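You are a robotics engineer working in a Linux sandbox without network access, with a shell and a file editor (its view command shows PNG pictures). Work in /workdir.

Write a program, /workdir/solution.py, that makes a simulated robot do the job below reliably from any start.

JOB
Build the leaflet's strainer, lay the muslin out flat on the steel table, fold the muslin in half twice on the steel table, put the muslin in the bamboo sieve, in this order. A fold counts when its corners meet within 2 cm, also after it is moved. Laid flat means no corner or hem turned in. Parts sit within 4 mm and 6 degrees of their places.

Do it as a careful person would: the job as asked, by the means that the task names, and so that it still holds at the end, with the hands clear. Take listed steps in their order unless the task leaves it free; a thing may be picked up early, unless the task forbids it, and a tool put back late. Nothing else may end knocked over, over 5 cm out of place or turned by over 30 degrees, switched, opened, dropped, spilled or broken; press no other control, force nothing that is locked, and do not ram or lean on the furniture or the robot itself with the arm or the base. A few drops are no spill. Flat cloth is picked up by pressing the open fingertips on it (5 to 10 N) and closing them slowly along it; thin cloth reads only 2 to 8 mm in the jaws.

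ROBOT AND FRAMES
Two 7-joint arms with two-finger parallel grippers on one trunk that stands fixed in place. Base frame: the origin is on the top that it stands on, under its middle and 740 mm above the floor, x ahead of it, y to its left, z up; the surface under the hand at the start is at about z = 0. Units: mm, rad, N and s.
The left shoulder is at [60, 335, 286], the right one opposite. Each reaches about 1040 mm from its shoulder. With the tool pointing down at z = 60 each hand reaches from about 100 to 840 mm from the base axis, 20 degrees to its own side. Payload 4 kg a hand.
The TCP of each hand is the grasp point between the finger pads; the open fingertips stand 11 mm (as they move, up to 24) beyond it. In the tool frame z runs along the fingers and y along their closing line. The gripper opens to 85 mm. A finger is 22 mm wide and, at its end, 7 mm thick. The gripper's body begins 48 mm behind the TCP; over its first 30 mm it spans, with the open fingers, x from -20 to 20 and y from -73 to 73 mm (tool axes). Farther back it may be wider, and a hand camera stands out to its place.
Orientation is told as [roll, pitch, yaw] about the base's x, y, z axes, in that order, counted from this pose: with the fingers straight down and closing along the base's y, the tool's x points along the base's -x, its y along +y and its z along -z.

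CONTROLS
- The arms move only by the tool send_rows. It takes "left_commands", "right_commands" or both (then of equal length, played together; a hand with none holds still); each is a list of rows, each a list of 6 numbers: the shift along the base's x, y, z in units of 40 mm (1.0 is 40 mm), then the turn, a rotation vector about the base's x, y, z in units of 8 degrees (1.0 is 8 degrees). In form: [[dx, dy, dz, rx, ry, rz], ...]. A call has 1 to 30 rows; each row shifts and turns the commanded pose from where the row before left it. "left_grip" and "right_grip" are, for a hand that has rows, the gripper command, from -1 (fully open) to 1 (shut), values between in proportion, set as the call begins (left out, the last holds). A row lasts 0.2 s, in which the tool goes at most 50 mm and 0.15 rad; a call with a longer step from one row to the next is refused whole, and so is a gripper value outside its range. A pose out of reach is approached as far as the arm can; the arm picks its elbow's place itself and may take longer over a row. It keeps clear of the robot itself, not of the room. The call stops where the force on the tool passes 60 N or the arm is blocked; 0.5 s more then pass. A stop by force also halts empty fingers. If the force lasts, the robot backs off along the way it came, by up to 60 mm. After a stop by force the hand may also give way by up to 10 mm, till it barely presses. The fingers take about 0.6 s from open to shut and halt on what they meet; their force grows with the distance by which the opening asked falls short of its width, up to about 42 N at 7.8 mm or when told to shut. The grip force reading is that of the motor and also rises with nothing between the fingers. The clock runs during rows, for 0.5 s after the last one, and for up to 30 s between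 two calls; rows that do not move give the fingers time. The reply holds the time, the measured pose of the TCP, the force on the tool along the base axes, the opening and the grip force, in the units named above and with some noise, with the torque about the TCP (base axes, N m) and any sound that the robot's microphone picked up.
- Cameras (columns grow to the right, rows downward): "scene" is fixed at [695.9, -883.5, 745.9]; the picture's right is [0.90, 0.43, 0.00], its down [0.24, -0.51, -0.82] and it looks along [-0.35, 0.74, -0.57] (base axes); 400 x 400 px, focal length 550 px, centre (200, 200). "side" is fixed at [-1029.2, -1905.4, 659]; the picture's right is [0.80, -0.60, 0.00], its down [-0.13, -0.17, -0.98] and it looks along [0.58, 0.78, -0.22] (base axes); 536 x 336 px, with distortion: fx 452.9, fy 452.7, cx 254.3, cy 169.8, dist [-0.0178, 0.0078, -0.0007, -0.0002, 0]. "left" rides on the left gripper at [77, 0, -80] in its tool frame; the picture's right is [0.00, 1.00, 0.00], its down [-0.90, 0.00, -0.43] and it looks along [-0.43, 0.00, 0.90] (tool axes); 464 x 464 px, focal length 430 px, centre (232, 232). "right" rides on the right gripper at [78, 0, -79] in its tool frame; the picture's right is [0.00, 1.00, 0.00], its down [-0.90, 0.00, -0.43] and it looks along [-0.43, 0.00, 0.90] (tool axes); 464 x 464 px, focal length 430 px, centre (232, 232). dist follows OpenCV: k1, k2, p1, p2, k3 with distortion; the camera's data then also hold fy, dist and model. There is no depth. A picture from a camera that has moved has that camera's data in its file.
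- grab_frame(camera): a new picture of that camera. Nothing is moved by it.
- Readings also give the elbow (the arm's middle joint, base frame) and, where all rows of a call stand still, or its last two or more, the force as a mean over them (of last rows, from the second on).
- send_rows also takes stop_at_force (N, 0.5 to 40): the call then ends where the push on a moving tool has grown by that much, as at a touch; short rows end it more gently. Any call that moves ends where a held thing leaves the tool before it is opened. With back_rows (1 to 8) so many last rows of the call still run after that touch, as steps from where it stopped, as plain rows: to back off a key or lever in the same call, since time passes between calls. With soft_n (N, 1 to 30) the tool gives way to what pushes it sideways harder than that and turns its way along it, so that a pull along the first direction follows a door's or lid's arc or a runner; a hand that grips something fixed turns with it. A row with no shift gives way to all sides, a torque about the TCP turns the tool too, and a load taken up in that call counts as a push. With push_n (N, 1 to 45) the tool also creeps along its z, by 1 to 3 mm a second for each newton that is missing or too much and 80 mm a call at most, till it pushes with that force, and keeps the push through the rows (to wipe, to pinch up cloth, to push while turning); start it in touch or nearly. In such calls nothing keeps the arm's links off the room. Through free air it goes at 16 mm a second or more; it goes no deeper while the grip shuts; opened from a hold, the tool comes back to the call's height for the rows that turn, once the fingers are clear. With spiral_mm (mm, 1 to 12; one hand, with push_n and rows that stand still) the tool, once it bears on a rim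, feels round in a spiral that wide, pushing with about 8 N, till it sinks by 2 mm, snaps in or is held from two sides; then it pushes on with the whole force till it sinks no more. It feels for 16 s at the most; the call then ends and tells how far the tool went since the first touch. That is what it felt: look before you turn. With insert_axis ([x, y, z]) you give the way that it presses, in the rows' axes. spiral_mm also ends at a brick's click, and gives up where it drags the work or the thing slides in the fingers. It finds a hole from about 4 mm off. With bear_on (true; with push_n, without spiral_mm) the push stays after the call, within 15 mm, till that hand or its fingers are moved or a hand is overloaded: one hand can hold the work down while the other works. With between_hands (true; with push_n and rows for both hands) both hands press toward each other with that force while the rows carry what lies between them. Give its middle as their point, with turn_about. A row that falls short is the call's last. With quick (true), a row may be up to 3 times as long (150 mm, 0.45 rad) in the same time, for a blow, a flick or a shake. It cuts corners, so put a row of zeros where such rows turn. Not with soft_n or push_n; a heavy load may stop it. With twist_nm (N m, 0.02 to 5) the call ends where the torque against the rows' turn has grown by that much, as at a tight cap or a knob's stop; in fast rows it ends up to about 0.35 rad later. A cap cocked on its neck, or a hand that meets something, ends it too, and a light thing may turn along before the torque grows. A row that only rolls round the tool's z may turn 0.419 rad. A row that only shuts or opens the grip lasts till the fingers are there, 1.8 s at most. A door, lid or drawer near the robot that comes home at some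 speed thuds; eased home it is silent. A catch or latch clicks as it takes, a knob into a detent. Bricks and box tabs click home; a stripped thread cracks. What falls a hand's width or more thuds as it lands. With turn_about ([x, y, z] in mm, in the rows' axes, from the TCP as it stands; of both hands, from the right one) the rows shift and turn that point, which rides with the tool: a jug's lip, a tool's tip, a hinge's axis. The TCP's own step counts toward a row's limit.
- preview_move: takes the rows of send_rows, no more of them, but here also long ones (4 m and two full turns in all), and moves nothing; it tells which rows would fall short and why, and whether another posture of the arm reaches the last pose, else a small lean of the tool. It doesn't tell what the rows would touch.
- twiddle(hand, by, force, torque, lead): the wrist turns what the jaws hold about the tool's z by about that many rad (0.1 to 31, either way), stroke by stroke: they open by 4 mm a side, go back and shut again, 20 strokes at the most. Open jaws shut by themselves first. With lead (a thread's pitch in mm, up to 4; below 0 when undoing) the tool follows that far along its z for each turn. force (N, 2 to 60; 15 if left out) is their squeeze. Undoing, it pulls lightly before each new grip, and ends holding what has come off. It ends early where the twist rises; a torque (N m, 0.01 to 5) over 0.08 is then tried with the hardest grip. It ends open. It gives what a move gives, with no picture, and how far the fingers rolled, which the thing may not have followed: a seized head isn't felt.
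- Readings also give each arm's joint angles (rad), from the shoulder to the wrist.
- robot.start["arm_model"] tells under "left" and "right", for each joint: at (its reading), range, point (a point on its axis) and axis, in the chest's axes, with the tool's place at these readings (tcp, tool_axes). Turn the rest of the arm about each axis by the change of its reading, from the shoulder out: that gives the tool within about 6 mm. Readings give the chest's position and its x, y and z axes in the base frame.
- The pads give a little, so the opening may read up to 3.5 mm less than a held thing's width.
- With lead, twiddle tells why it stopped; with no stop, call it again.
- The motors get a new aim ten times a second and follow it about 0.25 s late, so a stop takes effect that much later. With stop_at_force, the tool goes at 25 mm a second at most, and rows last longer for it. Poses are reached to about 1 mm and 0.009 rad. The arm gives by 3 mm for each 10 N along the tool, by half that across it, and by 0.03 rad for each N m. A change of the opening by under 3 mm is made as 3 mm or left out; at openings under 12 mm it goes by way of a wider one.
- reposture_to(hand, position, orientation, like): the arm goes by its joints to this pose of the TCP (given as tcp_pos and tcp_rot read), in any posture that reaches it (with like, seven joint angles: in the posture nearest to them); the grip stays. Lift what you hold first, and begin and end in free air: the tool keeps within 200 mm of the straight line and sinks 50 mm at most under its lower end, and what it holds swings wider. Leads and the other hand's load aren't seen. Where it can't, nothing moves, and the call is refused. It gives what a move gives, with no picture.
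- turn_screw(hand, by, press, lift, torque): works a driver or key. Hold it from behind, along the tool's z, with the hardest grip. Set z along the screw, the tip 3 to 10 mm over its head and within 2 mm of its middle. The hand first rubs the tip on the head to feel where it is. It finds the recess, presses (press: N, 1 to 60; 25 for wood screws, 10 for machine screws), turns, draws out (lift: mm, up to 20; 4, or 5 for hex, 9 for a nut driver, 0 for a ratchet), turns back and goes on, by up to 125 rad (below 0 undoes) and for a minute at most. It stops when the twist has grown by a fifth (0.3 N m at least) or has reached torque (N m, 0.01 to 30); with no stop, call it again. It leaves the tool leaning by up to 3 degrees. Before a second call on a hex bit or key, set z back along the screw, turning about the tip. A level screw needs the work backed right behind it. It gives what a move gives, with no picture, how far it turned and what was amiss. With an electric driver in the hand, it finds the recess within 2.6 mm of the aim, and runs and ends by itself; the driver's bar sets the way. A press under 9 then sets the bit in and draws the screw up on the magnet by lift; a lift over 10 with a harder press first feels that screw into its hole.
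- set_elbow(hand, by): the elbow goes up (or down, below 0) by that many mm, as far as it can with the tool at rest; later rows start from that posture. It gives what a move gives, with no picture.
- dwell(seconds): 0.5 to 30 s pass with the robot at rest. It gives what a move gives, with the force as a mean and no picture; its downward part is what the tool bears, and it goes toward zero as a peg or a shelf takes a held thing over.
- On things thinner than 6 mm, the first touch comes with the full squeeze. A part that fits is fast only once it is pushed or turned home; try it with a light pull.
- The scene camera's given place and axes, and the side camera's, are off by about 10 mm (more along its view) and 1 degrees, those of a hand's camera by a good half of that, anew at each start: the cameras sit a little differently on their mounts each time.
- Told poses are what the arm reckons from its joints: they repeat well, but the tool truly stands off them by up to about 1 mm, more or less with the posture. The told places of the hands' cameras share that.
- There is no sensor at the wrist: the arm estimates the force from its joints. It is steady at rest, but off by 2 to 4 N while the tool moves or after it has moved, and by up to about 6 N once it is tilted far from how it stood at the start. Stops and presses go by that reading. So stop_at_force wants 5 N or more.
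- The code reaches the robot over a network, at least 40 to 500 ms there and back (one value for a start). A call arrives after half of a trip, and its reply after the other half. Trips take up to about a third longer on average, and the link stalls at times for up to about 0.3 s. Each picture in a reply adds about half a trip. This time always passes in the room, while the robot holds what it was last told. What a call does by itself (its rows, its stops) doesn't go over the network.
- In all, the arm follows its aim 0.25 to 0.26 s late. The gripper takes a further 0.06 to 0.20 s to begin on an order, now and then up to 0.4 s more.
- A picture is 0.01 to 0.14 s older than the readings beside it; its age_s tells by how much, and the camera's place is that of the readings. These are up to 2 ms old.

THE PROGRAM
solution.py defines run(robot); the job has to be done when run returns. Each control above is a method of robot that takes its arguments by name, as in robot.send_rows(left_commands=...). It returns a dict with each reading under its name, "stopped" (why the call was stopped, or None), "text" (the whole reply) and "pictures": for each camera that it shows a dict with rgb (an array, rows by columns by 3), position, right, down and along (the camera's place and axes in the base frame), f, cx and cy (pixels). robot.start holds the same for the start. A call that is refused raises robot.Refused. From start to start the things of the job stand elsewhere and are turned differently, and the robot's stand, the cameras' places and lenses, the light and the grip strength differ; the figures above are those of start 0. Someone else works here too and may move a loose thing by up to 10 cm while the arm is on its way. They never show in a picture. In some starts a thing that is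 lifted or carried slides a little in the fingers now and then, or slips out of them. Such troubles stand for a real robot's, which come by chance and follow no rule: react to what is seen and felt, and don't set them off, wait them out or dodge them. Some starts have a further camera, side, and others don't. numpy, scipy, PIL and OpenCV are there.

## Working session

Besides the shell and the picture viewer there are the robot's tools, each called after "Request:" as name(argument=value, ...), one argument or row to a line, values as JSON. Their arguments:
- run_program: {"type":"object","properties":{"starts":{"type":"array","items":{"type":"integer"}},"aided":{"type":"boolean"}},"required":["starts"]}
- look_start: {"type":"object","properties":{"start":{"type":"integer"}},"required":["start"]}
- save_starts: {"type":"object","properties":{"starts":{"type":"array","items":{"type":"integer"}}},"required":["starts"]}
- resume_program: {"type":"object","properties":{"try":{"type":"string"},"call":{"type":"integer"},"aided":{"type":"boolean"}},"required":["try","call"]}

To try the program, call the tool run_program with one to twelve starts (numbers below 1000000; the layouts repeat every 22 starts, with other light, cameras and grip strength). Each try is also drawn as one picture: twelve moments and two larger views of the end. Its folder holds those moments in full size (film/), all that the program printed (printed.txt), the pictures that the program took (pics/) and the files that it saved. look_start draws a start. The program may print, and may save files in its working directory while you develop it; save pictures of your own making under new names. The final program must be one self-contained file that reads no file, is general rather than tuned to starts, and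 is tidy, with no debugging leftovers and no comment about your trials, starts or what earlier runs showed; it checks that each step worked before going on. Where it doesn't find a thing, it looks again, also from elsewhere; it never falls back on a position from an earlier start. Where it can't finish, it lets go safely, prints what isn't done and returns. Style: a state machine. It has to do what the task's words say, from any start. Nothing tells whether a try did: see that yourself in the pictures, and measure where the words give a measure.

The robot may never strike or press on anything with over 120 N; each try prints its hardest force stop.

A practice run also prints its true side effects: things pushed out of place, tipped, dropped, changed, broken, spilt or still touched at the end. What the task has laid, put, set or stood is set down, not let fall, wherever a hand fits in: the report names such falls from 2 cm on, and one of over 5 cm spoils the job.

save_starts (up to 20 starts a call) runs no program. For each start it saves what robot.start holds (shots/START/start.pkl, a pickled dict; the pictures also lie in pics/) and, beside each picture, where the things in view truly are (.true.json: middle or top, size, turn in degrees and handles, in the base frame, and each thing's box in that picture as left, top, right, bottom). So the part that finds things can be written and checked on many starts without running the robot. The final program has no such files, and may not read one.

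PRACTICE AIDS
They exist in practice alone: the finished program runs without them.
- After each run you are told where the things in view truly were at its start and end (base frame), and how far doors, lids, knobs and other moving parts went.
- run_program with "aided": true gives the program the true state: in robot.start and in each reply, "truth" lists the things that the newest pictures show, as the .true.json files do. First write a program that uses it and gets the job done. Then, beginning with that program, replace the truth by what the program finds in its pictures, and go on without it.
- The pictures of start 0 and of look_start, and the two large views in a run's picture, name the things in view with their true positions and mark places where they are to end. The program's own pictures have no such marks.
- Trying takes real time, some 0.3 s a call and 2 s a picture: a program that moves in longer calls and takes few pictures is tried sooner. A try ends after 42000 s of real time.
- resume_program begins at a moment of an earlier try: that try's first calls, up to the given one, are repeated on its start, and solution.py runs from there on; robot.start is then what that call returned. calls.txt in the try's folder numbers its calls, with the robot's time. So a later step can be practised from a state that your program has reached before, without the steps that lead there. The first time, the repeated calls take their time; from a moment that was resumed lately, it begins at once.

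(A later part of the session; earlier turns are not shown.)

```bash
cd /workdir; cat src/65_muslin.py
```

```text
# ---------------------------------------------------------------- the muslin

class OutOfReach(Setback):
    """The muslin lies where the hands cannot work on it."""


class Muslin:
    """Spreads, folds and carries the muslin."""

    def __init__(self, arms, room):
        self.arms, self.room = arms, room
        self.lanes = lanes_in(room)
        self.folding_lanes = [(cost + folding_cost(room, *lane), *lane) for cost, *lane in sorted(self.lanes)[:16]]
        self.place, self.outline = min(self.lanes)[2], None
        self.open_sides = []                    # for each fold, the direction from its crease to its edges
        self.laid_towards, self.turned = np.zeros(2), False
        self.flaws = []                         # how rumpled it was before each smoothing since it was last put down
        self.tried, self.hoped = [], 0.0        # where it was last held, and the cover that should have come of it
        self.shifts = self.misses = 0

    # ---- looking

    def glance(self, place):
        """A view from each hand, looking back towards the robot, where the steel mirrors least."""
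        return self.arms.look_from({
            hand: self.arms.viewpoint(hand, at_height(place + [-15, 50 * SIDE[hand]], 0), 560,
                                      [180 + 35 * SIDE[hand]], (20, 28)) for hand in HANDS})

    def look(self):
        """Finds the outline, and looks from elsewhere for as long as that shows more of it."""
        views, place, unseen = [], self.place, np.inf
        for elsewhere in ((330, -60), (330, 260), (200, 60), None):
            views += self.glance(np.clip(place, (230, -90), (420, 170)))
            self.outline, place = find_cloth(views, self.room), elsewhere
            if self.outline is not None:
                if not 12 <= len(self.outline.hidden) < unseen - 8:
                    break
                place, unseen = self.outline.hidden.mean(axis=0), len(self.outline.hidden)
        if self.outline is None:
            raise Setback("the muslin is not in view on the table")
        self.place = self.outline.middle
        note('LOOK', len(views), round(self.outline.area / HEM ** 2, 2), self.outline.sides, self.outline.dents, self.place, true('muslin'))

    def edges(self, hands, corners, outward):
        """Looks closely, with a camera for each or one for both, at the edge that should lie between these corners.

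        Gives how much farther out it and the opposite edge lie at each of them (or not a number), and their shift along it.
        """
        found, shifts = [], []
        for view, corner, other in zip([self.arms.look(hand) for hand in hands] * 2, corners, corners[::-1]):
            aside = unit(corner - other)
            found.append([edge_beyond(view, corner - 10 * aside - back * outward, way * outward, -aside) for back, way in ((0, 1), (HALF, -1))])
            beyond = edge_beyond(view, corner, aside, -outward)
            shifts += [beyond * aside] * int(np.isfinite(beyond))
        note('hems', found, [s @ across(outward) for s in shifts])
        return *np.transpose(found), np.mean(shifts or [[0, 0]], axis=0)

    @property
    def folds(self):
        return len(self.open_sides)

    @property
    def stack(self):
        return STACKS[self.folds]

    @property
    def cover(self):
        """The area that it covers, as a share of what it should."""
        return self.outline.area / np.prod(self.stack.size)

    @property
    def flaw(self):
        return np.maximum([*self.outline.dents - 8, *shortfall(self.outline, self.stack) - 10], 0).sum()

    def is_in_shape(self):
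        """Whether it lacks no more than smoothing."""
        if self.cover < (0.74 if self.turned and not self.folds else 0.85):
            return False
        return (self.outline.sides < np.tile(self.stack.size, 2) * 1.03 + 9).all()

    def is_neat(self):
        """Whether no corner or hem is turned in. A corner that only curls up looks a little blunt however often it is stroked."""
        allowance = 4 * (len(self.flaws) > 1)
        return (self.cover > 0.92 and self.outline.dents.max() <= 12 + allowance
                and shortfall(self.outline, self.stack).max() <= 16 + allowance)

    def yields_to_smoothing(self):
        least = 3 if self.turned or self.folds else 1
        return len(self.flaws) < least or len(self.flaws) < 5 and self.flaw < self.flaws[-1] - 6

    def lies_in(self, sieve):
        """Whether the sieve's floor is covered with cloth, and its rim is bare."""
        self.arms.park("left")
        view = self.arms.look_at("right", sieve.pose[:3], 370, [270], [0])
        points = Grid((-104, -104), (105, 105), 2.0).points
        out = np.abs(points).max(axis=-1)
        cloth = pale(*view.tint) & view.clear
        floor, rim = (sample(cloth, view.project(to_base(sieve.pose, at_height(points, z)))) for z in (8, 42))
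        note('END', floor[out < 60].mean(), rim[out > 101].mean(), true('muslin'))
        return floor[out < 60].mean() > 0.5 and rim[out > 101].mean() < 0.06

    # ---- handling

    def follow(self, course, step=30, **options):
        return self.arms.move({hand: [poses[hand] for poses in course] for hand in course[0]}, step=step, **options)

    def carry(self, course, first, last, step):
        """Follows part of a course. If a hand has lost the cloth, takes it back to where the course began."""
        arms = self.arms
        try:
            self.follow(course[first:last], step)
            if min(map(arms.opening, course[0])) < 0.4:
                raise Slipped("the muslin is not between the fingers")
        except Setback:
            reached = np.argmin([sum(length(p - arms.pose(hand)) for hand, p in poses.items()) for poses in course[:last]])
            back = course[reached:0:-1] + [raised(course[0], 5)]
            self.follow(back, step, despite_slips=True)
            self.let_go(course[0])
            self.misses += 1
            raise

    def hover(self, poses, opening):
        self.arms.travel(raised(poses, 85), opening)

    def pinch(self, poses, gathered=None):
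        """Presses the open fingertips on the cloth, gathers it between the hands if asked to, and closes them along it."""
        arms = self.arms
        arms.move({hand: p + pose(z=self.stack.skim + 3.5) for hand, p in poses.items()}, step=20, rest=2)
        arms.shift(poses, (0, 0, 0), rest=7, push_n=9)
        if gathered and length(span_of(gathered) - span_of(poses)) > 8:
            arms.move({hand: arms.pose(hand) + gathered[hand] - poses[hand] for hand in HANDS}, step=8, push_n=9)
        arms.grip(poses, 0, push_n=9)
        note('pinched', [arms.opening(h) for h in poses])

    def clamp(self, course):
        """Takes the edge that juts over the table's between the level fingers, in the first pose of a course."""
        arms, ((hand, p),) = self.arms, course[0].items()
        beside = placed(p, pose(z=45))
        arms.travel({hand: beside + pose(z=130)}, 52)
        arms.move({hand: beside - pose(z=10)}, step=25, rest=2)
        arms.move({hand: p - pose(z=10)}, step=8, stop_at_force=9)
        arms.shift([hand], (0, 0, 10), rest=0)
        arms.grip([hand], 0, rest=1)
        note('pinched', [arms.opening(hand)], arms.force(hand))
        snap(arms, 'c', course[0])
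        if arms.opening(hand) < 0.4:
            arms.move({hand: [beside, beside + pose(z=200)]}, grips={hand: 20})
            raise Setback("the muslin's edge is not where it was")

    def let_go(self, poses, by=(0, 0, 20), opening=PINCH_OPENING):
        """Opens the fingers, draws them out of the cloth by this shift, and lifts them."""
        self.arms.grip(poses, opening)
        self.arms.shift(poses, by, step=8, rest=0)
        snap(self.arms, 'u', poses)
        self.arms.shift(poses, (0, 0, 70), step=25, rest=0)
        self.flaws = []

    def slide(self, options):
        """Slides the muslin under spread fingertips through the easiest of these paths, each given after its cost."""
        best, plan = 4.0, None
        for extra, path, *more in options:
            cost, course = plan_line(self.room, [[p] for p in path], IN_A_SLIDE, best - extra, ONE_HANDED)
            if course:
                best, plan = cost + extra, (course, path, *more)
        note('SLIDE', best, plan)
        if plan is None:
            raise OutOfReach("the muslin cannot be slid that way")
        (hand,) = plan[0][0]
        self.arms.drag(hand, [poses[hand] + pose(z=self.stack.skim - 13) for poses in plan[0]], WIDE_OPEN)
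        self.place = self.place + (plan[1][-1] - plan[1][0])[:2]
        return plan[1:]

    def shift(self):
        """Draws it by its leading edge to a lane that suits the way it lies, or else a little way aside."""
        yaw = heading(self.outline.box[1] - self.outline.box[0])
        way = min(lane for lane in self.lanes if abs(wrap(lane[1] - yaw, 90)) <= 8)[2] - self.place
        if length(way) < 35 or self.misses:
            way += 55 * direction(270 + 135 * self.shifts)
        self.shifts, self.misses, rim = self.shifts + 1, self.misses + 1, self.outline.points
        lead = rim[(unit(rim - self.place) @ way).argmax()] - 35 * unit(way)
        starts = [(share, pose(*lead + share * (self.place - lead), 0, heading(way) + 90)) for share in (0, 0.5, 1)]
        self.slide((share + abs(turn) / 90, [start + pose(yaw=turn), start + pose(*way, 0, turn)])
                   for share, start in starts for turn in (0, 45, -45, 90))

    def bring_to_edge(self, choices):
        """Slides it till the first two of its corners, in one of these orders, jut over the table. Gives the corners then."""
        path, corners = self.slide((*slide, corners) for corners in choices for slide in slides_to_edge(self.room, corners))
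        self.open_sides = [direction(heading(side) + path[-1][YAW] - path[0][YAW]) for side in self.open_sides]
        return to_base(path[-1], to_local(path[0], at_height(corners, 0)))[:, :2]

    # ---- smoothing

    def plan_stroke(self, corners, end, outward, run):
        best, plan, start = 2.0, None, end - run * outward
        for rank, place in enumerate(holds_for(corners, start, outward)):
            for turn, (stroker, holder), yaw in itertools.product((90, 270, 0, 180), (HANDS, HANDS[::-1]),
                                                                  (heading(start - place), 180, 120, 240)):
                hold, first = unwound(holder, pose(*place, 0, yaw)), unwound(stroker, pose(*start, 0, heading(outward) + turn))
                extra = 0.15 * rank + 0.4 * (turn % 180 == 0)
                if extra < best:
                    stations = [{holder: hold, stroker: first + pose(*ahead * outward)} for ahead in (0, run)]
                    cost, course = plan_course(self.room, stations, best - extra, IN_A_STROKE)
                    if course:
                        best, plan = cost + extra - 0.05, (stroker, holder, course)
        return plan

    def stroke(self, corners, end, outward, run):
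        """Holds the cloth down with one hand and brushes outward just over it with the other. Tells whether they could reach."""
        arms, plan = self.arms, self.plan_stroke(corners, end, outward, run)
        if plan is None:
            note('UNREACHED', end, outward)
            return False
        stroker, holder, (first, last) = plan
        arms.travel({hand: p + pose(z=60) for hand, p in first.items()}, 0)
        arms.move({hand: p + pose(z=self.stack.skim) for hand, p in first.items()}, step=20)
        arms.shift([holder], (0, 0, 0), rest=3, push_n=12, bear_on=True)
        arms.move({stroker: last[stroker] + pose(z=self.stack.skim)}, step=5, stop_at_force=9)
        note('stroke', arms.readings['stopped'], stroker, first[stroker], arms.pose(stroker) - last[stroker], arms.force(stroker), arms.force(holder))
        arms.shift(HANDS, (0, 0, 60), step=20, grips=dict.fromkeys(HANDS, 14))
        return True

    def smooth(self):
        """Strokes out what is turned in, by turns along the hems and along the diagonals."""
        note('PASS', len(self.flaws))
        corners = self.outline.corners
        handled = (corners - self.place) @ self.open_sides[0] > 0 if self.folds and not self.flaws else [False] * 4
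        reached = [self.stroke(corners, *stroke) for stroke in strokes_for(self.outline, self.stack, len(self.flaws) % 2, handled)]
        if not all(reached) and (self.folds or not any(reached)):
            raise OutOfReach("a corner of the muslin is out of reach")
        self.flaws.append(self.flaw)

    # ---- laying out

    def grasps(self):
        """Ways to take hold of what may be the ends of a hem, the likeliest first."""
        outline = self.outline

        def cost(pair):
            tried = sum(length(tip.place - place) < 60 for tip in pair for place in self.tried)
            return hem_cost(outline, *pair) + tried * (0.3 + 0.3 * self.misses + 1.2 * (self.cover < self.hoped))

        if self.is_in_shape():
            order = sorted(range(4), key=lambda k: outline.dents[[k - 1, k]].max())
            return [grasp_hem(np.linspace(*outline.corners[[k - 1, k]], 150)) for k in order]
        pairs = sorted((pair for pair in itertools.permutations(outline.tips, 2) if length(pair[0].place - pair[1].place) > 130), key=cost)
        note('PAIR', [round(cost(pair), 2) for pair in pairs[:3]])
        return [grasp_hem(outline.stretch(a, b)) if self.cover > V['edge'] and max(a.angle, b.angle) < 125 and min(a.angle, b.angle) > 60
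                else grasp_tips(a, b, 16 + 5 * (self.misses % 3)) for a, b in pairs[:10]]

    def plan_laying(self, grasp, flipped, lanes):
        """The easiest way to lift the muslin and lay it in a lane, with the same or the other face up.

        Gives the course up, the course down, and the muslin's middle then.
        """
        ends = [place.copy() for place in grasp.places[::1 if flipped else -1]]
        start, splay, way = edge_pose(*ends), 180 - grasp.splay if flipped else grasp.splay, (ends[0] - ends[1])[:2]
        span = min(length(way), HEM - 58)
        gathered = [end - pose(*side * unit(way) * (length(way) - span) / 2) for end, side in zip(ends, (1, -1))]
        lifting = [ends, gathered, [end + pose(z=60) for end in gathered]]
        holds = [hold for hold in TWO_HANDED if plan_line(self.room, lifting[:1], grasp.leeway, 2, [hold])[1]]
        for end, side in zip(itertools.chain(*lifting), itertools.cycle((1, -1))):
            end[YAW] = start[YAW] + side * splay + wrap(end[YAW] - start[YAW] - side * splay)
        best, plan = min(lanes)[0] + 3, None
        for extra, angle, middle in sorted((cost + abs(wrap(angle - start[YAW])) / 300, angle, middle) for cost, angle, middle in lanes):
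            if extra + 0.25 > best:
                break
            lines = lifting + [line(p, grasp.span, splay) for p in trailing(start, middle, angle)]
            cost, course = plan_line(self.room, lines, grasp.leeway, min(2, best - extra), holds)
            if course:
                best, plan = cost + extra, (course[:3] + [widened(poses, span) for poses in course[3:-3]], course[-4:], middle)
        return plan

    def lay_out(self):
        """Lifts the muslin by what may be a hem, draws that taut and lays it out.

        One that is in shape already is flipped, so that corners tucked under it come to lie on top.
        """
        arms, in_shape = self.arms, self.is_in_shape()
        for grasp in self.grasps():
            plan = self.plan_laying(grasp, in_shape or self.cover < 0.5, self.folding_lanes if self.cover > 0.5 else self.lanes)
            if plan:
                break
        else:
            raise OutOfReach("no hem of the muslin is within reach")
        note('GRASP', grasp.splay, in_shape)
        up, down, middle = plan
        self.tried, self.hoped = [fingertips(p) for p in up[0].values()], 0.0
        self.hover(up[0], STACKS[0].opening)
        self.pinch(up[0], up[1])
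        self.carry(up[1:], 1, 2, 30)
        self.follow(up[3:], 40, despite_slips=True)
        if grasp.span > length(span_of(up[-1])) + 8:
            taut = self.follow(down[:1], 3, stop_at_force=7, despite_slips=True)
            down = [widened(poses, length(span_of({hand: arms.pose(hand) for hand in HANDS})) - 6 * taut) for poses in down]
        note('stretch', grasp.span, length(span_of(down[0])), [arms.opening(h) for h in HANDS])
        self.follow([widened(poses, length(span_of(poses)) - 2) for poses in down[1:]], despite_slips=True)
        self.tried, self.hoped = [fingertips(p) for p in down[-1].values()], self.cover + 0.1
        self.place, self.turned, self.misses = middle, in_shape, 0
        self.laid_towards = unit(np.mean(self.tried, axis=0) - middle)
        self.let_go(down[-1], (*14 * self.laid_towards, 30), 24)

    # ---- folding and stowing

    def fold_first(self):
        """Lays one hem on the opposite one, and goes on till the cameras show the crease in the middle."""
        options = []
        for k in range(4):
            corners = np.roll(self.outline.corners, -k, axis=0)
            cost, course = plan_line(self.room, folding(corners), IN_A_FOLD, 2.5)
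            options.append((cost + 1.5 * (unit(corners[3] - corners[0]) @ self.laid_towards * V['hem'] < 0.7), course, corners))
        _, course, corners = min(options, key=lambda option: option[0])
        note('FOLD', 0, [o[0] for o in options], course and [p[3:] for p in course[0].values()], course and [p[3:] for p in course[-1].values()])
        if course is None:
            raise OutOfReach("the muslin's corners are out of reach")
        hands, far = course[0], corners[:1:-1]
        way = direction(edge_pose(*far)[YAW])
        self.hover(course[0], self.stack.opening)
        hems, _, shift = self.edges(hands, corners[:2], -way)
        if np.isnan(hems).any() and not self.misses:
            self.misses += 1
            raise Setback("the muslin's edge is not where it was")
        course[:2] = [moved(moved(poses, -way, np.nan_to_num(hems)), shift, 1) for poses in course[:2]]
        rel('b', course[0], way, far)
        self.pinch(course[0])
        self.carry(course, 1, 2, 30)
        self.carry(course, 2, -2, 18)
        for first in (True, False):
            hems, creases, shift = self.edges(hands, far - DRAWN * way, way)
            rel('m', course[-1], way, far)
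            more = np.nan_to_num(1.3 * (hems + creases - 7), nan=9 * first).clip(0, 25)
            course[-3:] = [moved(moved(poses, way, more), shift, first) for poses in course[-3:]]
            self.carry(course, -3, -2, 10)
        self.follow(course[-2:], 12, despite_slips=True)
        self.open_sides, self.place, self.misses = [way], halved(corners).mean(axis=0), 0
        self.let_go(hands, (*14 * way, 30), 24)

    def fold_second(self):
        """Takes one end of the strip at the table's edge, and turns it over like a page onto the other."""
        corners = self.bring_to_edge(np.roll(self.outline.corners, k, axis=0) for k in (1, 3))
        far, (cost, course) = corners[:1:-1], plan_line(self.room, leafing(corners), HELD_FLAT, holds=ONE_HANDED[:2])
        note('FOLD', 1, cost, corners)
        if course is None:
            raise OutOfReach("the muslin's end is out of reach")
        way = direction(edge_pose(*far)[YAW])
        self.clamp(course)
        self.carry(course, 1, 3, 14)
        self.arms.travel({"right": self.arms.viewpoint("right", at_height(far.mean(axis=0) - 45 * way, 0), 250, [240, 270], (12, 25))})
        hems, _, shift = self.edges(["right"], far - PULLED * way, way)
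        rel('m', course[-1], way, far)
        self.arms.park("right")
        course[4:] = [moved(poses, shift + np.nan_to_num(hems).mean() * way + 3 * self.open_sides[0], 1) for poses in course[4:]]
        self.carry(course, 3, -2, 18)
        self.follow(course[-2:], 12, despite_slips=True)
        self.open_sides, self.place = self.open_sides + [way], halved(corners).mean(axis=0)
        self.let_go(course[0], (*30 * way, 14), 14)

    def stow(self, sieve):
        """Takes all four corners of the folded muslin at the table's edge, and trails it into the sieve."""
        open_side, open_end = self.open_sides[::V['side']]
        corners = self.bring_to_edge([max((np.roll(self.outline.corners, k, axis=0) for k in range(4)),
                                          key=lambda corners: corners[:2].sum(axis=0) @ open_side)])
        aside = V['aside'] * np.sign((corners[0] - corners[1]) @ self.open_sides[::V['side']][1])
        room = copy.copy(self.room)
        room.things = [thing for thing in room.things if thing.shape is LEAFLET]
        cost, course = plan_line(room, stowing(corners, aside, sieve.pose), HELD_FLAT, holds=ONE_HANDED[:2])
        note('STOW', cost, course and [c['left'][3:] for c in course[-5:]])
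        if course is None:
            raise OutOfReach("the folded muslin is out of reach")
        self.arms.travel({"right": ASIDE})
        self.clamp(course)
        self.carry(course, 1, 3, 20)
        self.carry(course, 3, -4, 30)
        self.follow(course[-4:], 15, despite_slips=True)
        snap(self.arms, 'e', course[0])
        self.let_go(course[0], 40 * axes_of(course[-1]["left"])[:, 2], 16)
```

```bash
cd /workdir; cat src/40_motion.py
```

```text
# ---------------------------------------------------------------- room and reach

SHOULDER = {hand: np.array([60.0, 335.0 * SIDE[hand], 286.0]) for hand in HANDS}
UPPER_ARM, FOREARM, HAND_LENGTH = 421, 314, 310
WIDE_OPEN, PINCH_OPENING = 85, 36
FINGERTIPS = 24   # how far the shut fingertips stand beyond the grasp point
PARKED = {"left": pose(400, 420, 320, 150), "right": pose(400, -440, 320, 210)}
ASIDE = pose(300, -640, 420, 150)   # the right hand's place while the left one is over the pan


def holding(tip):
    """The hand's pose in which its fingertips have this pose, with their lowest edge at its height."""
    edge = np.abs(axes_of(tip)[2, :2]) @ [11, 8]
    return pose(*to_base(tip, [0, 0, FINGERTIPS]) + [0, 0, edge], *tip[3:])


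def fingertips(p):
    return to_base(p, [0, 0, -FINGERTIPS])[:2]


def hand_balls(p, opening):
    """Balls (x, y, z, radius) that fill a hand, its camera and its wrist."""
    finger = opening / 2
    balls = [(-78, 0, 100, 20), (45, 0, 105, 24), (0, 0, 125, 40), (0, 0, 175, 38), (0, 0, 225, 38),
             (0, 0, 275, 48), (0, 0, 310, 55)]
    for side in (-1, 1):
        balls += [(-55, 28 * side, 155, 26), (0, 48 * side, 72, 22), (0, (finger + 18) * side, 32, 17),
                  (0, (finger + 2) * side, -6, 10)]
    balls = np.array(balls, float)
    return np.column_stack([to_base(p, balls[:, :3]), balls[:, 3]])


def gap(balls, others):
    return (length(balls[:, None, :3] - others[:, :3]) - balls[:, None, 3] - others[:, 3]).min()


def wrist_of(hand, p):
    """Where the wrist is, from the shoulder."""
    return to_base(p, [0, 0, HAND_LENGTH]) - SHOULDER[hand]


def unwound(hand, p):
    """The pose with its yaw counted within the one turn that the wrist can make."""
    bearing = heading(wrist_of(hand, p))
    return pose(*p[:3], bearing + (p[3] - bearing) % 360, *p[4:])


def forearm_to(wrist):
    """The forearm's direction, with the elbow up."""
    reach = length(wrist)
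    bend = np.clip((FOREARM ** 2 + reach ** 2 - UPPER_ARM ** 2) / (2 * FOREARM * reach), -1, 1)
    slope = np.arcsin(wrist[2] / reach) - np.arccos(bend)
    return np.append(unit(wrist[:2]) * np.cos(slope), np.sin(slope))


def arm_balls(hand, p, opening):
    """Balls that fill an arm and its hand."""
    wrist = wrist_of(hand, p)
    elbow = wrist - FOREARM * forearm_to(wrist)
    points = np.vstack([between(wrist, elbow, 4), between(elbow, 0.5 * elbow, 2)])
    return np.vstack([hand_balls(p, opening), np.column_stack([points + SHOULDER[hand], np.full(len(points), 55)])])


def strain(hand, p):
    """0 where the arm takes this pose with ease, 1 or more at its limits."""
    wrist = wrist_of(hand, p)
    reach, out = length(wrist), length(wrist[:2])
    kink = np.degrees(np.arccos(np.clip(-forearm_to(wrist) @ axes_of(p)[:, 2], -1, 1)))
    twist = abs(p[3] - heading(wrist) - 180)
    return max(0.0, (300 - reach) / 45, (reach - 680) / 42, (270 - out) / 110, (kink - 95) / 20,
               (twist - 140) / 30, (abs(heading(wrist)) - 80) / 30)


class Room:
    """What the hands have to keep clear of."""

    POSTS = ((0, 0, 62, 120), (0, 0, 35, 800), (60, 330, 50, 340), (60, -330, 50, 340))  # x, y, radius, height

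    def __init__(self):
        self.wall, self.right_edge, self.left_edge = np.inf, -np.inf, np.inf
        self.things = []

    def distances(self, points, ignore=()):
        """From each point to the nearest obstacle other than the table top."""
        nearest = self.wall - points[:, 0]
        for x, y, radius, height in self.POSTS:
            nearest = np.minimum(nearest, np.maximum(length(points[:, :2] - [x, y]) - radius, points[:, 2] - height))
        for thing in self.things:
            if thing not in ignore:
                local = to_local(thing.pose, points)
                for low, high in np.transpose(thing.shape.boxes, (0, 2, 1)):
                    beyond = np.maximum(low - local, local - high)
                    nearest = np.minimum(nearest, length(np.maximum(beyond, 0)) + np.minimum(beyond.max(axis=1), 0))
        return nearest

    def solids(self):
        """The corners of everything that may block a view."""
        ring = direction(np.arange(0, 360, 30)).T
        posts = [np.vstack([at_height([x, y] + radius * ring, z) for z in (0, min(height, 340))])
                 for x, y, radius, height in self.POSTS]
        return posts + [thing.solids(4)[0] if thing.shape is LEAFLET else np.vstack(thing.solids(4)) for thing in self.things]

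    def clearance(self, balls, ignore=()):
        return (self.distances(balls[:, :3], ignore) - balls[:, 3]).min()


def awkwardness(room, poses, ignore=()):
    """Near 0 where the hands take these poses with ease and in the clear, over 1 at the limit."""
    cost, bodies = 0.0, []
    for hand, p in poses.items():
        balls = arm_balls(hand, p, PINCH_OPENING)
        radii = balls[:, 3]
        off_table = np.where(radii > 10, np.maximum(balls[:, 2], balls[:, 1] - room.left_edge), np.inf)
        free = np.minimum(room.distances(balls[:, :3], ignore), off_table) - radii
        cost += strain(hand, p) ** 4 + 7 * max(0, 1 - (free / np.clip(1.3 * radii - 5, 12, 32)).min()) ** 2
        bodies.append(balls)
    if len(poses) > 1:
        crossed = (poses["right"] - poses["left"])[1]
        cost += (max(0, 35 - gap(*bodies)) / 18) ** 2 + (max(0, crossed) / 200) ** 2
    return cost


def find_way(start, goal, clear, moving):
    """Waypoints for a pair of hands: straight, else over the top, else where branches from both ends meet."""
    if clear(start, goal):
        return [goal]
    trees = [[start]], [[goal]]
    for rise in (0, 70, 150):
        up, over = start.copy(), goal.copy()
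        up[:, 2] = over[:, 2] = np.maximum(start, goal)[:, 2] + rise * moving[:, 0]
        if clear(start, up) and clear(goal, over):
            if clear(up, over):
                return [up, over, goal]
            trees[0].append([start, up])
            trees[1].append([goal, over])
    chance = np.random.default_rng(0)
    for k in range(2500):
        near, far = trees[k % 2], trees[1 - k % 2]
        branch = near[int(len(near) * chance.random() ** 2)]
        stride = chance.normal(size=(2, 6)) * pose(70, 70, 60, 25) * chance.random()
        node = branch[-1] + chance.random((2, 6)) ** 3 * (far[0][0] - branch[-1]) + moving * stride
        if clear(branch[-1], node):
            near.append(branch + [node])
            other = min(far, key=lambda other: length(other[-1] - node).sum() * (1 + chance.random()))
            if clear(node, other[-1]):
                way, kept = (near[-1] + other[::-1])[::1 - 2 * (k % 2)], [0]
                while kept[-1] < len(way) - 1:
                    reached = (j for j in range(len(way) - 1, kept[-1] + 1, -1) if clear(way[kept[-1]], way[j]))
                    kept.append(next(reached, kept[-1] + 1))
                return [way[j] for j in kept[1:]]
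    return None


def eye_pose(target, distance, yaw, tilt=0.0):
    """The hand's pose in which its camera looks at the target, so far tilted from straight down."""
    p = pose(yaw=yaw, pitch=25.5 - tilt)
    p[:3] = to_base(pose(*target, yaw, -tilt), [0, 0, distance]) - axes_of(p) @ [-77, 0, 80]
    return p


# ---------------------------------------------------------------- the arms

class Slipped(Setback):
    """What a hand held has left it."""


class Arms:
    def __init__(self, robot, room):
        self.robot, self.room = robot, room
        self.readings = robot.start
        self.mounts = {hand: pose() for hand in HANDS}
        self.casts = {}
        self.last_yaw = {hand: 180.0 for hand in HANDS}

    def pose(self, hand):
        roll, pitch, yaw = np.degrees(self.readings[hand + "_tcp_rot"])
        yaw = self.last_yaw[hand] + wrap(yaw - self.last_yaw[hand])
        return pose(*self.readings[hand + "_tcp_pos"], yaw, pitch, roll)

    def opening(self, hand):
        return self.readings[hand + "_gripper_width"]

    def force(self, hand):
        return np.array(self.readings[hand + "_contact_force"], float)

    def balls(self, hand):
        return hand_balls(self.pose(hand), self.opening(hand))

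    def play(self, paths, grips=None, despite_slips=False, **options):
        """Takes the hands through their poses, one a row. Tells whether a touch ended it early."""
        options.update({hand + "_grip": 1 - 2 * opening / WIDE_OPEN for hand, opening in (grips or {}).items()})
        done, aims = 0, {hand: self.pose(hand) for hand in paths}
        while done < max(map(len, paths.values())):
            commands = {}
            for hand, path in paths.items():
                poses = np.vstack([aims[hand], path[done:done + 30]])
                turns = Rotation.from_matrix([axes_of(b) @ axes_of(a).T for a, b in zip(poses, poses[1:])])
                rows = np.hstack([np.diff(poses[:, :3], axis=0) / 40, turns.as_rotvec(degrees=True) / 8])
                commands[hand + "_commands"], aims[hand] = rows.tolist(), poses[-1]
            self.readings = self.robot.send_rows(**commands, **options)
            stopped = self.readings["stopped"]
            row = re.search(r"stopped in row (\d+)", self.readings["text"])
            done += int(row[1]) if row else 30
            self.last_yaw.update({hand: path[:done][-1][YAW] for hand, path in paths.items()})
            if stopped and "left the tool" in stopped:
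                if not despite_slips:
                    raise Slipped(stopped)
                aims = {hand: self.pose(hand) for hand in paths}
            elif stopped:
                if not options.keys() & {"stop_at_force", "spiral_mm"}:
                    raise Setback(stopped)
                return True
        return False

    def move(self, routes, step=45.0, grips=None, rest=1, **options):
        """Moves each hand in straight lines through its pose or poses, `step` mm a row."""
        routes = {hand: np.vstack([self.pose(hand), route]) for hand, route in routes.items()}
        paths = {hand: [] for hand in routes}
        for k in range(1, max(map(len, routes.values()))):
            legs = {hand: route[[min(k - 1, len(route) - 1), min(k, len(route) - 1)]] for hand, route in routes.items()}
            count = max(max(length((b - a)[:3]) / step, length((b - a)[3:]) / 7.5) for a, b in legs.values())
            for hand, (a, b) in legs.items():
                paths[hand].extend(between(a, b, int(count) + 1))
        return self.play({hand: path + path[-1:] * rest for hand, path in paths.items()}, grips, **options)

    def shift(self, hands, by, **options):
        return self.move({hand: self.pose(hand) + pose(*by) for hand in hands}, **options)

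    def grip(self, hands, opening, **options):
        self.shift(hands, (0, 0, 0), grips={hand: opening for hand in hands}, **{"rest": 0, **options})

    def route(self, goals, opening=None, load=None, ignore=()):
        """For each of these hands, the poses by which it gets to its goal in the clear, with the balls of its load."""
        start = np.array([self.pose(hand) for hand in HANDS])
        goal = np.array([goals.get(hand, p) for hand, p in zip(HANDS, start)])

        def trouble(pair):
            bodies, values = [], []
            for hand, p in zip(HANDS, pair):
                balls = arm_balls(hand, p, opening if hand in goals and opening else self.opening(hand))
                if hand in goals and load is not None:
                    balls = np.vstack([balls, np.column_stack([to_base(p, load[:, :3]), load[:, 3]])])
                if hand in goals:
                    values += [15 - self.room.clearance(balls, ignore), 70 - (balls[:, 2] - balls[:, 3]).min(),
                               30 * (strain(hand, p) - 0.9)]
                bodies.append(balls)
            return np.array(values + [20 - gap(*bodies)])

        ends = [(end, np.maximum(trouble(end), 0) + 2) for end in (start, goal)]

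        def limits(pair):
            """Only near its ends may the way be as tight as they are."""
            return np.max([tight if length((pair - end)[:, :3]).max() < 90 else np.minimum(tight, 10) for end, tight in ends], axis=0)

        def clear(a, b):
            pairs = between(a, b, int(length(b - a).max() / 20) + 1)
            return all((trouble(pair) < limits(pair)).all() for pair in itertools.chain(pairs[::-5], pairs))

        way = find_way(start, goal, clear, np.array([[hand in goals] for hand in HANDS]))
        if way is None:
            raise Setback("there is no clear way for the hands")
        return {hand: [pair[HANDS.index(hand)] for pair in way] for hand in goals}

    def travel(self, goals, opening=None):
        """Takes empty hands through free air, and straightens an arm whose elbow has drifted on the way."""
        grips = None if opening is None else {hand: opening for hand in goals}
        self.move(self.route(goals, opening), grips=grips, rest=2)
        for hand, goal in goals.items():
            awry = abs(self.readings[hand + "_joint angles"][2]) > 0.9 or length(self.pose(hand) - goal) > 8
            balls = self.balls(hand)
            if awry and goal[2] > 200 and min(self.room.clearance(balls), gap(balls, self.balls(OTHER[hand]))) > 90:
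                with suppress(self.robot.Refused):
                    self.reposture(hand, goal)
        self.check_arrival(goals)

    def check_arrival(self, goals):
        for hand, goal in goals.items():
            if length(self.pose(hand) - goal) > 8:
                raise Setback(f"the {hand} hand fell short of its place")

    def reposture(self, hand, p):
        """Goes to a pose in free air, with the elbow up and the wrist unwound."""
        bearing = heading(wrist_of(hand, p))
        like = [-SIDE[hand] * np.radians(bearing), 0.2, 0, 1.6, 0, 1.3, -SIDE[hand] * np.radians(p[3] - bearing - 180)]
        self.readings = self.robot.reposture_to(hand=hand, position=p[:3].tolist(), like=[float(v) for v in like],
                                                orientation=np.radians(wrap(p[:2:-1])).tolist())
        self.last_yaw[hand] = p[3]

    def park(self, *hands):
        away = {hand: PARKED[hand] for hand in hands if length(self.pose(hand) - PARKED[hand]) > 8}
        if away:
            self.travel(away)

    def drag(self, hand, path, opening):
        """Presses the fingertips on what lies under them in the first of these poses, and slides it through the others."""
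        self.park(OTHER[hand])
        self.travel({hand: path[0] + pose(z=90)}, opening)
        self.move({hand: path[0] + pose(z=30)}, rest=0)
        self.move({hand: path[0] + pose(z=4)}, step=10, stop_at_force=9)
        self.shift([hand], (0, 0, 0), rest=6, push_n=7)
        self.move({hand: self.pose(hand) + np.subtract(path[1:], path[0])}, step=10, push_n=7)
        self.shift([hand], (0, 0, 90), step=25)

    def settle(self):
        """Sets down whatever the hands hold, and lifts them clear."""
        holders = [hand for hand in HANDS if 0.4 < self.opening(hand) < 22]
        if holders:
            self.shift(holders, (0, 0, 28 - min(self.pose(hand)[2] for hand in holders)), step=10,
                       stop_at_force=9, despite_slips=True)
            self.grip(holders, PINCH_OPENING, rest=1)
        low = [hand for hand in HANDS if self.pose(hand)[2] < 200]
        if low:
            self.shift(low, (0, 0, 70), step=25)

    def viewpoint(self, hand, target, distance, yaws=range(0, 360, 30), tilts=(0, 12, 25)):
        """The easiest pose for looking at the target, from nearer if need be. The first of the tilts is preferred."""
        def cost(p):
            balls = hand_balls(p, WIDE_OPEN)
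            tight = max(0, 30 - self.room.clearance(balls), 50 - gap(balls, self.balls(OTHER[hand])))
            return (3 * strain(hand, p) ** 2 + tight / 10 + abs(p[3] - self.pose(hand)[3]) / 400
                    + abs(p[4] - poses[0][4]) / 60)

        for nearer in range(0, 121, 30):
            poses = [unwound(hand, eye_pose(target, distance - nearer, yaw, tilt)) for tilt in tilts for yaw in yaws]
            best = min(poses, key=cost)
            if strain(hand, best) < 0.85:
                break
        return best

    def look(self, hand):
        picture = self.robot.grab_frame(camera=hand)["pictures"][hand]
        view = View(picture, hand, self.mounts[hand], self.casts.get(hand))
        for box in finger_boxes(self.opening(hand)):
            view.hide(to_base(self.pose(hand), box_corners(box)))
        for *centre, radius in self.balls(OTHER[hand]):
            view.hide(centre + box_corners([(-radius, radius)] * 3) @ view.told_axes.T)
        return view

    def look_from(self, viewpoints):
        self.travel(viewpoints, WIDE_OPEN)
        return [self.look(hand) for hand in viewpoints]

    def look_at(self, hand, *where, **how):
        return self.look_from({hand: self.viewpoint(hand, *where, **how)})[0]
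```

```bash
cd /workdir; cat src/70_job.py src/shim.py; cat tmp/r.py; cat tmp/r_full.py; cat tools/mk.sh tools/x.sh; cat tools/st.py; cat tools/fs.py
```

```text
# ---------------------------------------------------------------- the state machine

State = Enum("State", "SURVEY INSPECT ADD_BATTEN ADD_SIEVE ASSESS LAY_OUT SMOOTH SHIFT FOLD FOLD_AGAIN STOW VERIFY DONE")


class Job:
    """Each state's action gives the next state. A setback leads to the state's fallback, which looks again."""

    def __init__(self, robot):
        self.robot, self.room = robot, Room()
        self.arms = Arms(robot, self.room)
        self.strainer = Strainer(self.arms, self.room)
        self.muslin = None
        self.built = self.laid_flat = self.stowed = False
        # For each state: its action, its fallback, and how often it may be entered.
        self.states = {
            State.SURVEY: (self.survey, State.SURVEY, 3),
            State.INSPECT: (self.inspect, State.INSPECT, 36),
            State.ADD_BATTEN: (self.add_batten, State.INSPECT, 16),
            State.ADD_SIEVE: (self.add_sieve, State.INSPECT, 8),
            State.ASSESS: (self.assess, State.ASSESS, 90),
            State.LAY_OUT: (self.lay_out, State.ASSESS, 30),
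            State.SMOOTH: (self.smooth, State.ASSESS, 30),
            State.SHIFT: (self.shift, State.ASSESS, 10),
            State.FOLD: (self.fold, State.ASSESS, 14),
            State.FOLD_AGAIN: (self.fold_again, State.ASSESS, 8),
            State.STOW: (self.stow, State.ASSESS, 8),
            State.VERIFY: (self.verify, State.ASSESS, 8)}

    def run(self):
        state, entries = State.SURVEY, Counter()
        while state is not State.DONE:
            action, fallback, limit = self.states[state]
            entries[state] += 1
            if entries[state] > limit:
                break
            note('STATE', state.name)
            try:
                state = action()
            except OutOfReach as setback:
                note('SETBACK', setback)
                print(f"{state.name}: {setback}")
                state = State.SHIFT
            except (Setback, self.robot.Refused) as setback:
                note('SETBACK', setback)
                print(f"{state.name}: {setback}")
                state = fallback
                with suppress(Setback, self.robot.Refused):
                    self.arms.settle()
        with suppress(Setback, self.robot.Refused):
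            self.arms.settle()
            self.arms.park(*HANDS)
        print("Done." if state is State.DONE else "Not done: " + ", ".join(self.steps_left()) + ".")

    def steps_left(self):
        steps = {"building the strainer": self.built, "laying the muslin out flat": self.laid_flat,
                 "folding the muslin twice": self.laid_flat and self.muslin.folds == 2, "putting the muslin in the sieve": False}
        return [step for step, done in steps.items() if not done]

    def survey(self):
        self.strainer.survey()
        return State.INSPECT

    def inspect(self):
        strainer = self.strainer
        strainer.inspect_pan()
        note('pan', strainer.pan.pose, [(p.pose, round(p.match, 2)) for k in SEATS for p in strainer.parts[k]], true('pan'), true('sieve'))
        self.built = not strainer.free_seats(SIEVE)
        if not self.built:
            return State.ADD_BATTEN if strainer.free_seats(BATTEN) and not strainer.parts[SIEVE] else State.ADD_SIEVE
        self.muslin = self.muslin or Muslin(self.arms, self.room)
        keep(self)
        return State.VERIFY if self.stowed else State.ASSESS

    def add_batten(self):
        self.strainer.add(BATTEN)
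        return State.INSPECT

    def add_sieve(self):
        self.strainer.add(SIEVE)
        return State.INSPECT

    def assess(self):
        """Looks at the muslin and chooses what it needs. After a fold that has gone wrong it is laid out anew."""
        muslin = self.muslin
        muslin.look()
        if muslin.outline.points[:, 1].max() > self.room.left_edge - 10:
            return State.SHIFT
        if muslin.is_in_shape():
            if muslin.folds == 2:
                return State.STOW
            if muslin.folds == 1:
                return State.FOLD_AGAIN if muslin.flaws else State.SMOOTH
            if not muslin.is_neat():
                if muslin.yields_to_smoothing():
                    return State.SMOOTH
            elif muslin.turned or not V['must']:
                self.laid_flat = True
                return State.FOLD
        muslin.open_sides = []
        return State.LAY_OUT

    def lay_out(self):
        self.muslin.lay_out()
        return State.ASSESS

    def smooth(self):
        self.muslin.smooth()
        return State.ASSESS

    def shift(self):
        self.muslin.shift()
        return State.ASSESS

    def fold(self):
        self.muslin.fold_first()
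        return State.ASSESS

    def fold_again(self):
        self.muslin.fold_second()
        return State.ASSESS

    def stow(self):
        self.strainer.inspect_pan()
        if not self.strainer.free_seats(SIEVE):
            self.muslin.stow(self.strainer.parts[SIEVE][0])
            self.stowed = True
        return State.VERIFY if V.get('on') else State.INSPECT

    def verify(self):
        self.stowed = self.muslin.lies_in(self.strainer.parts[SIEVE][0])
        if not self.stowed and not V.get('on'):
            raise Setback("the muslin does not lie wholly in the sieve")
        return State.DONE


def run(robot):
    Job(robot).run()

# ---- practice shim
import re, pickle, time, builtins, traceback, sys
np.set_printoptions(precision=1,suppress=True,linewidth=250)
_f=open('log.txt','w'); _T0=time.time()
class Spy:
    n=0; t=0; truth={}
    def __init__(s,r):
        s.r=r; s.Refused=r.Refused; s.start=r.start
        if 'left_tcp_pos' not in s.start: s.start=r.dwell(seconds=0.5)
        s.last=s.start
    def __getattr__(s,name):
        def call(**k):
            r=getattr(s.r,name)(**k); Spy.n+=1
            if r.get('truth'): Spy.truth=r['truth']
            if name=='grab_frame':
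                fr=sys._getframe(1).f_locals.get('self')
                pickle.dump(dict(r,arms={a:b for a,b in s.last.items() if a!='pictures'},mounts=getattr(fr,'mounts',None),casts=getattr(fr,'casts',{})),open(f'p{Spy.n:03d}.pkl','wb'))
            elif 'left_tcp_pos' in r:
                s.last=r; Spy.t=r['t']
                extra=[l for l in r['text'].split('\n') if not l.startswith(('left_','right_','t:','chest','left joints','right joints')) and 'as much as was asked' not in l]
                if extra or name!='send_rows': note('   !',name,str(extra)[:260])
            return r
        return call
def note(*a): builtins.print(f'[{Spy.n} t{Spy.t:.0f} r{time.time()-_T0:.0f}]',*[round(float(x),2) if isinstance(x,(float,np.floating)) else re.sub(r'(\.\d\d)\d+',r'\1',re.sub(r'np.float\d+|array|\n','',str(x))) for x in a],file=_f,flush=True)
def true(name):
    return [(t['centre'],t['yaw'],t['tilt']) if name!='muslin' else (np.array(t['own_corners'],int).tolist(),t['top_z'],t['lies_open'],sorted(round(float(length(np.subtract(a,b)))) for a,b in itertools.combinations(t['own_corners'],2))) for t in Spy.truth if name in t['name'] and 'centre' in t]
def rel(name,poses,way,corners):
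    T=[t['own_corners'] for t in Spy.truth if t['name']=='muslin']
    if not T: return
    C=np.array(T[0]); out=[]
    for h,p in poses.items():
        f=fingertips(p); o=across(way)*np.sign((f-corners.mean(axis=0))@across(way))
        out+=[f"{h[0]}{i}({(q[:2]-f)@way:.0f},{(q[:2]-f)@o:.0f},{q[2]:.0f})" for i,q in enumerate(C) if length(q[:2]-f)<110]
    note('rel',name,*out)
def snap(arms,name,poses):
    if Spy.truth:
        for h in poses: arms.look(h)
        T=true('muslin'); note('snap',name,T and T[0][0],T and T[0][3])
def keep(job):
    arms,S,room=job.arms,job.strainer,job.room; note('BUILT')
    pickle.dump(dict(mounts=arms.mounts,casts=arms.casts,leaflet=S.leaflet.pose,pan=S.pan.pose,sieve=S.parts[SIEVE][0].pose,table=(room.wall,room.right_edge,room.left_edge)),open('state.pk','wb'))
V=dict(on=1,hem=1,must=1,edge=0.5,side=1,aside=25)
def run(robot):
  try:
    job=restore(Spy(robot)); M=job.muslin; M.look(); C=np.array(true('muslin')[0][0])[:,:2]; M.open_sides=[unit(C.mean(axis=0)-M.place)]
    f=M.carry
    def carry(course,a,b,s):
        for k in range(a,b%len(course)): f(course,k,k+1,s); snap(M.arms,f'w{k}',course[0])
    M.carry=carry; M.fold_second(); M.look()
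  except Exception as e: note(traceback.format_exc()); print('EXC',e)
V.update(hem=0,f1=0,f2=1)
def run(robot):
  try:
    k=int(np.sum(robot.start['pictures']['scene']['rgb'][::50,::50]))
    V.update([dict(f1=0,f2=1,hem=0),dict(f1=1,f2=0,hem=180),dict(f1=0,f2=1,hem=0),dict(f1=1,f2=0,hem=0),dict(f1=1,f2=0,hem=180)][k%5]); note('VAR',V)
    job=Job(Spy(robot)); a,f,n=job.states[State.ASSESS]; job.states[State.ASSESS]=(a,f,10); job.run()
  except Exception as e: note(traceback.format_exc()); print('EXC',e)
#!/bin/bash
cd /workdir; cat src/[1-7]*.py src/shim.py "$@" > solution.py; python3 -c "import solution"
#!/bin/bash
# x.sh COLS SCALE LAST [run]
cd /workdir; date +%T; d=$(ls -d runs/$4* | tail -1); grep "rel \|snap \|pinched\|FOLD \|STOW \|Error\|SETB\|LOOK\|UNREA\| ! \|hems\|END" $d/log.txt | sed -E 's/ t[0-9]+ r[0-9]+\]/]/; s/ +/ /g; s/, /,/g' | sed -E 's/^(.{100}).{40,}(.{160})$/\1...\2/'
f=""; for n in $(grep "rel [^b]\|snap \|END" $d/log.txt | tail -${3:-20} | sed -E 's/^\[([0-9]+) .*/\1/'); do f="$f $(printf "$d/p%03d.pkl" $n)"; done; python3 tools/pk.py ${1:-4} ${2:-0.7} $f
# writes tmp/st.py: restore(robot) for the given run dirs (picked by the true leaflet + mounts are per start, so key on joint/time)
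import sys,pickle,numpy as np,re
out={}
for d in sys.argv[1:]:
    d,call=d.split(':')
    st=pickle.load(open(f'runs/{d}/state.pk','rb'))
    t=float([l for l in open(f'runs/{d}/calls.txt') if l.startswith(call+' ')][0].split()[1])
    cv=lambda v:{k:cv(x) for k,x in v.items()} if isinstance(v,dict) else np.array(v).tolist()
    out[t]=cv(st)
open('tmp/st.py','w').write(f'STATES={out!r}\n'+'''
def restore(robot):
    st=STATES[min(STATES,key=lambda t:abs(t-robot.r.start.get('t',robot.start['t']-1)))]
    pickle.dump(st,open('state.pk','wb'))
    job=Job(robot); room,arms,S=job.room,job.arms,job.strainer; room.wall,room.right_edge,room.left_edge=st['table']
    room.things=[Thing(s,np.array(st[s.name])) for s in (LEAFLET,PAN,SIEVE)]
    arms.mounts={h:np.array(m) for h,m in st['mounts'].items()}; arms.casts={h:np.array(m) for h,m in st.get('casts',{}).items()}
    arms.last_yaw={h:unwound(h,arms.pose(h))[3] for h in HANDS}
    S.leaflet,S.pan=room.things[:2]; S.parts[SIEVE]=room.things[2:]; job.muslin=Muslin(arms,room)
    job.states[State.SURVEY]=(lambda:State.ASSESS,None,1)
    return job
''')
# fold summary of a run
import sys,glob,re
for d in sorted(glob.glob(f'/workdir/runs/{sys.argv[1]}*')):
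    L=open(d+'/log.txt').read().split('\n'); s='== '+d[-11:]
    for l in L:
        n=l[1:].split(' ')[0]; b=re.sub(r'\s+',' ',l.split('] ',1)[-1])
        if b.startswith('VAR'): s+=' '+re.sub("[{}':,]",'',b[4:])
        elif b.startswith('STATE') and b[6:] in ('TURN_OVER','FOLD','STOW'): print(s); s=f' {n} '+b[6:8]
        elif b.startswith('STATE') and b[6:] in ('SPREAD','SMOOTH','SHIFT'): s+=' '+b[6:8]
        elif b.startswith('FOLD'): s+=b[5]
        elif b.startswith('rel') and b[4] not in (sys.argv[2] if len(sys.argv)>2 else ''): s+=' |'+b[4:].replace(') ',')')
        elif b.startswith('pinched'): s+=' w'+b[9:-1].replace(' ','')
        elif b.startswith('UNREA'): s+=' sX'
        elif b.startswith('LOOK'):
            m=re.findall(r'\[([^\[\]]*)\]',b); t=[int(x) for x in m[-1].split(',')] if ',' in m[-1] else []
            s+=f' L{b.split()[2]}'+(str([x for x in t if x<200]).replace(' ','') if float(b.split()[2])<.56 and ' FO' in s else '')
        elif b.startswith('END'): s+=' END '+re.findall(r'\[([^\[\]]*)\]',b)[-1].replace(' ','')
        elif b.startswith('SETBACK') and 'pan is' not in b: s+=' !'+b[-22:]
    print(s)
```

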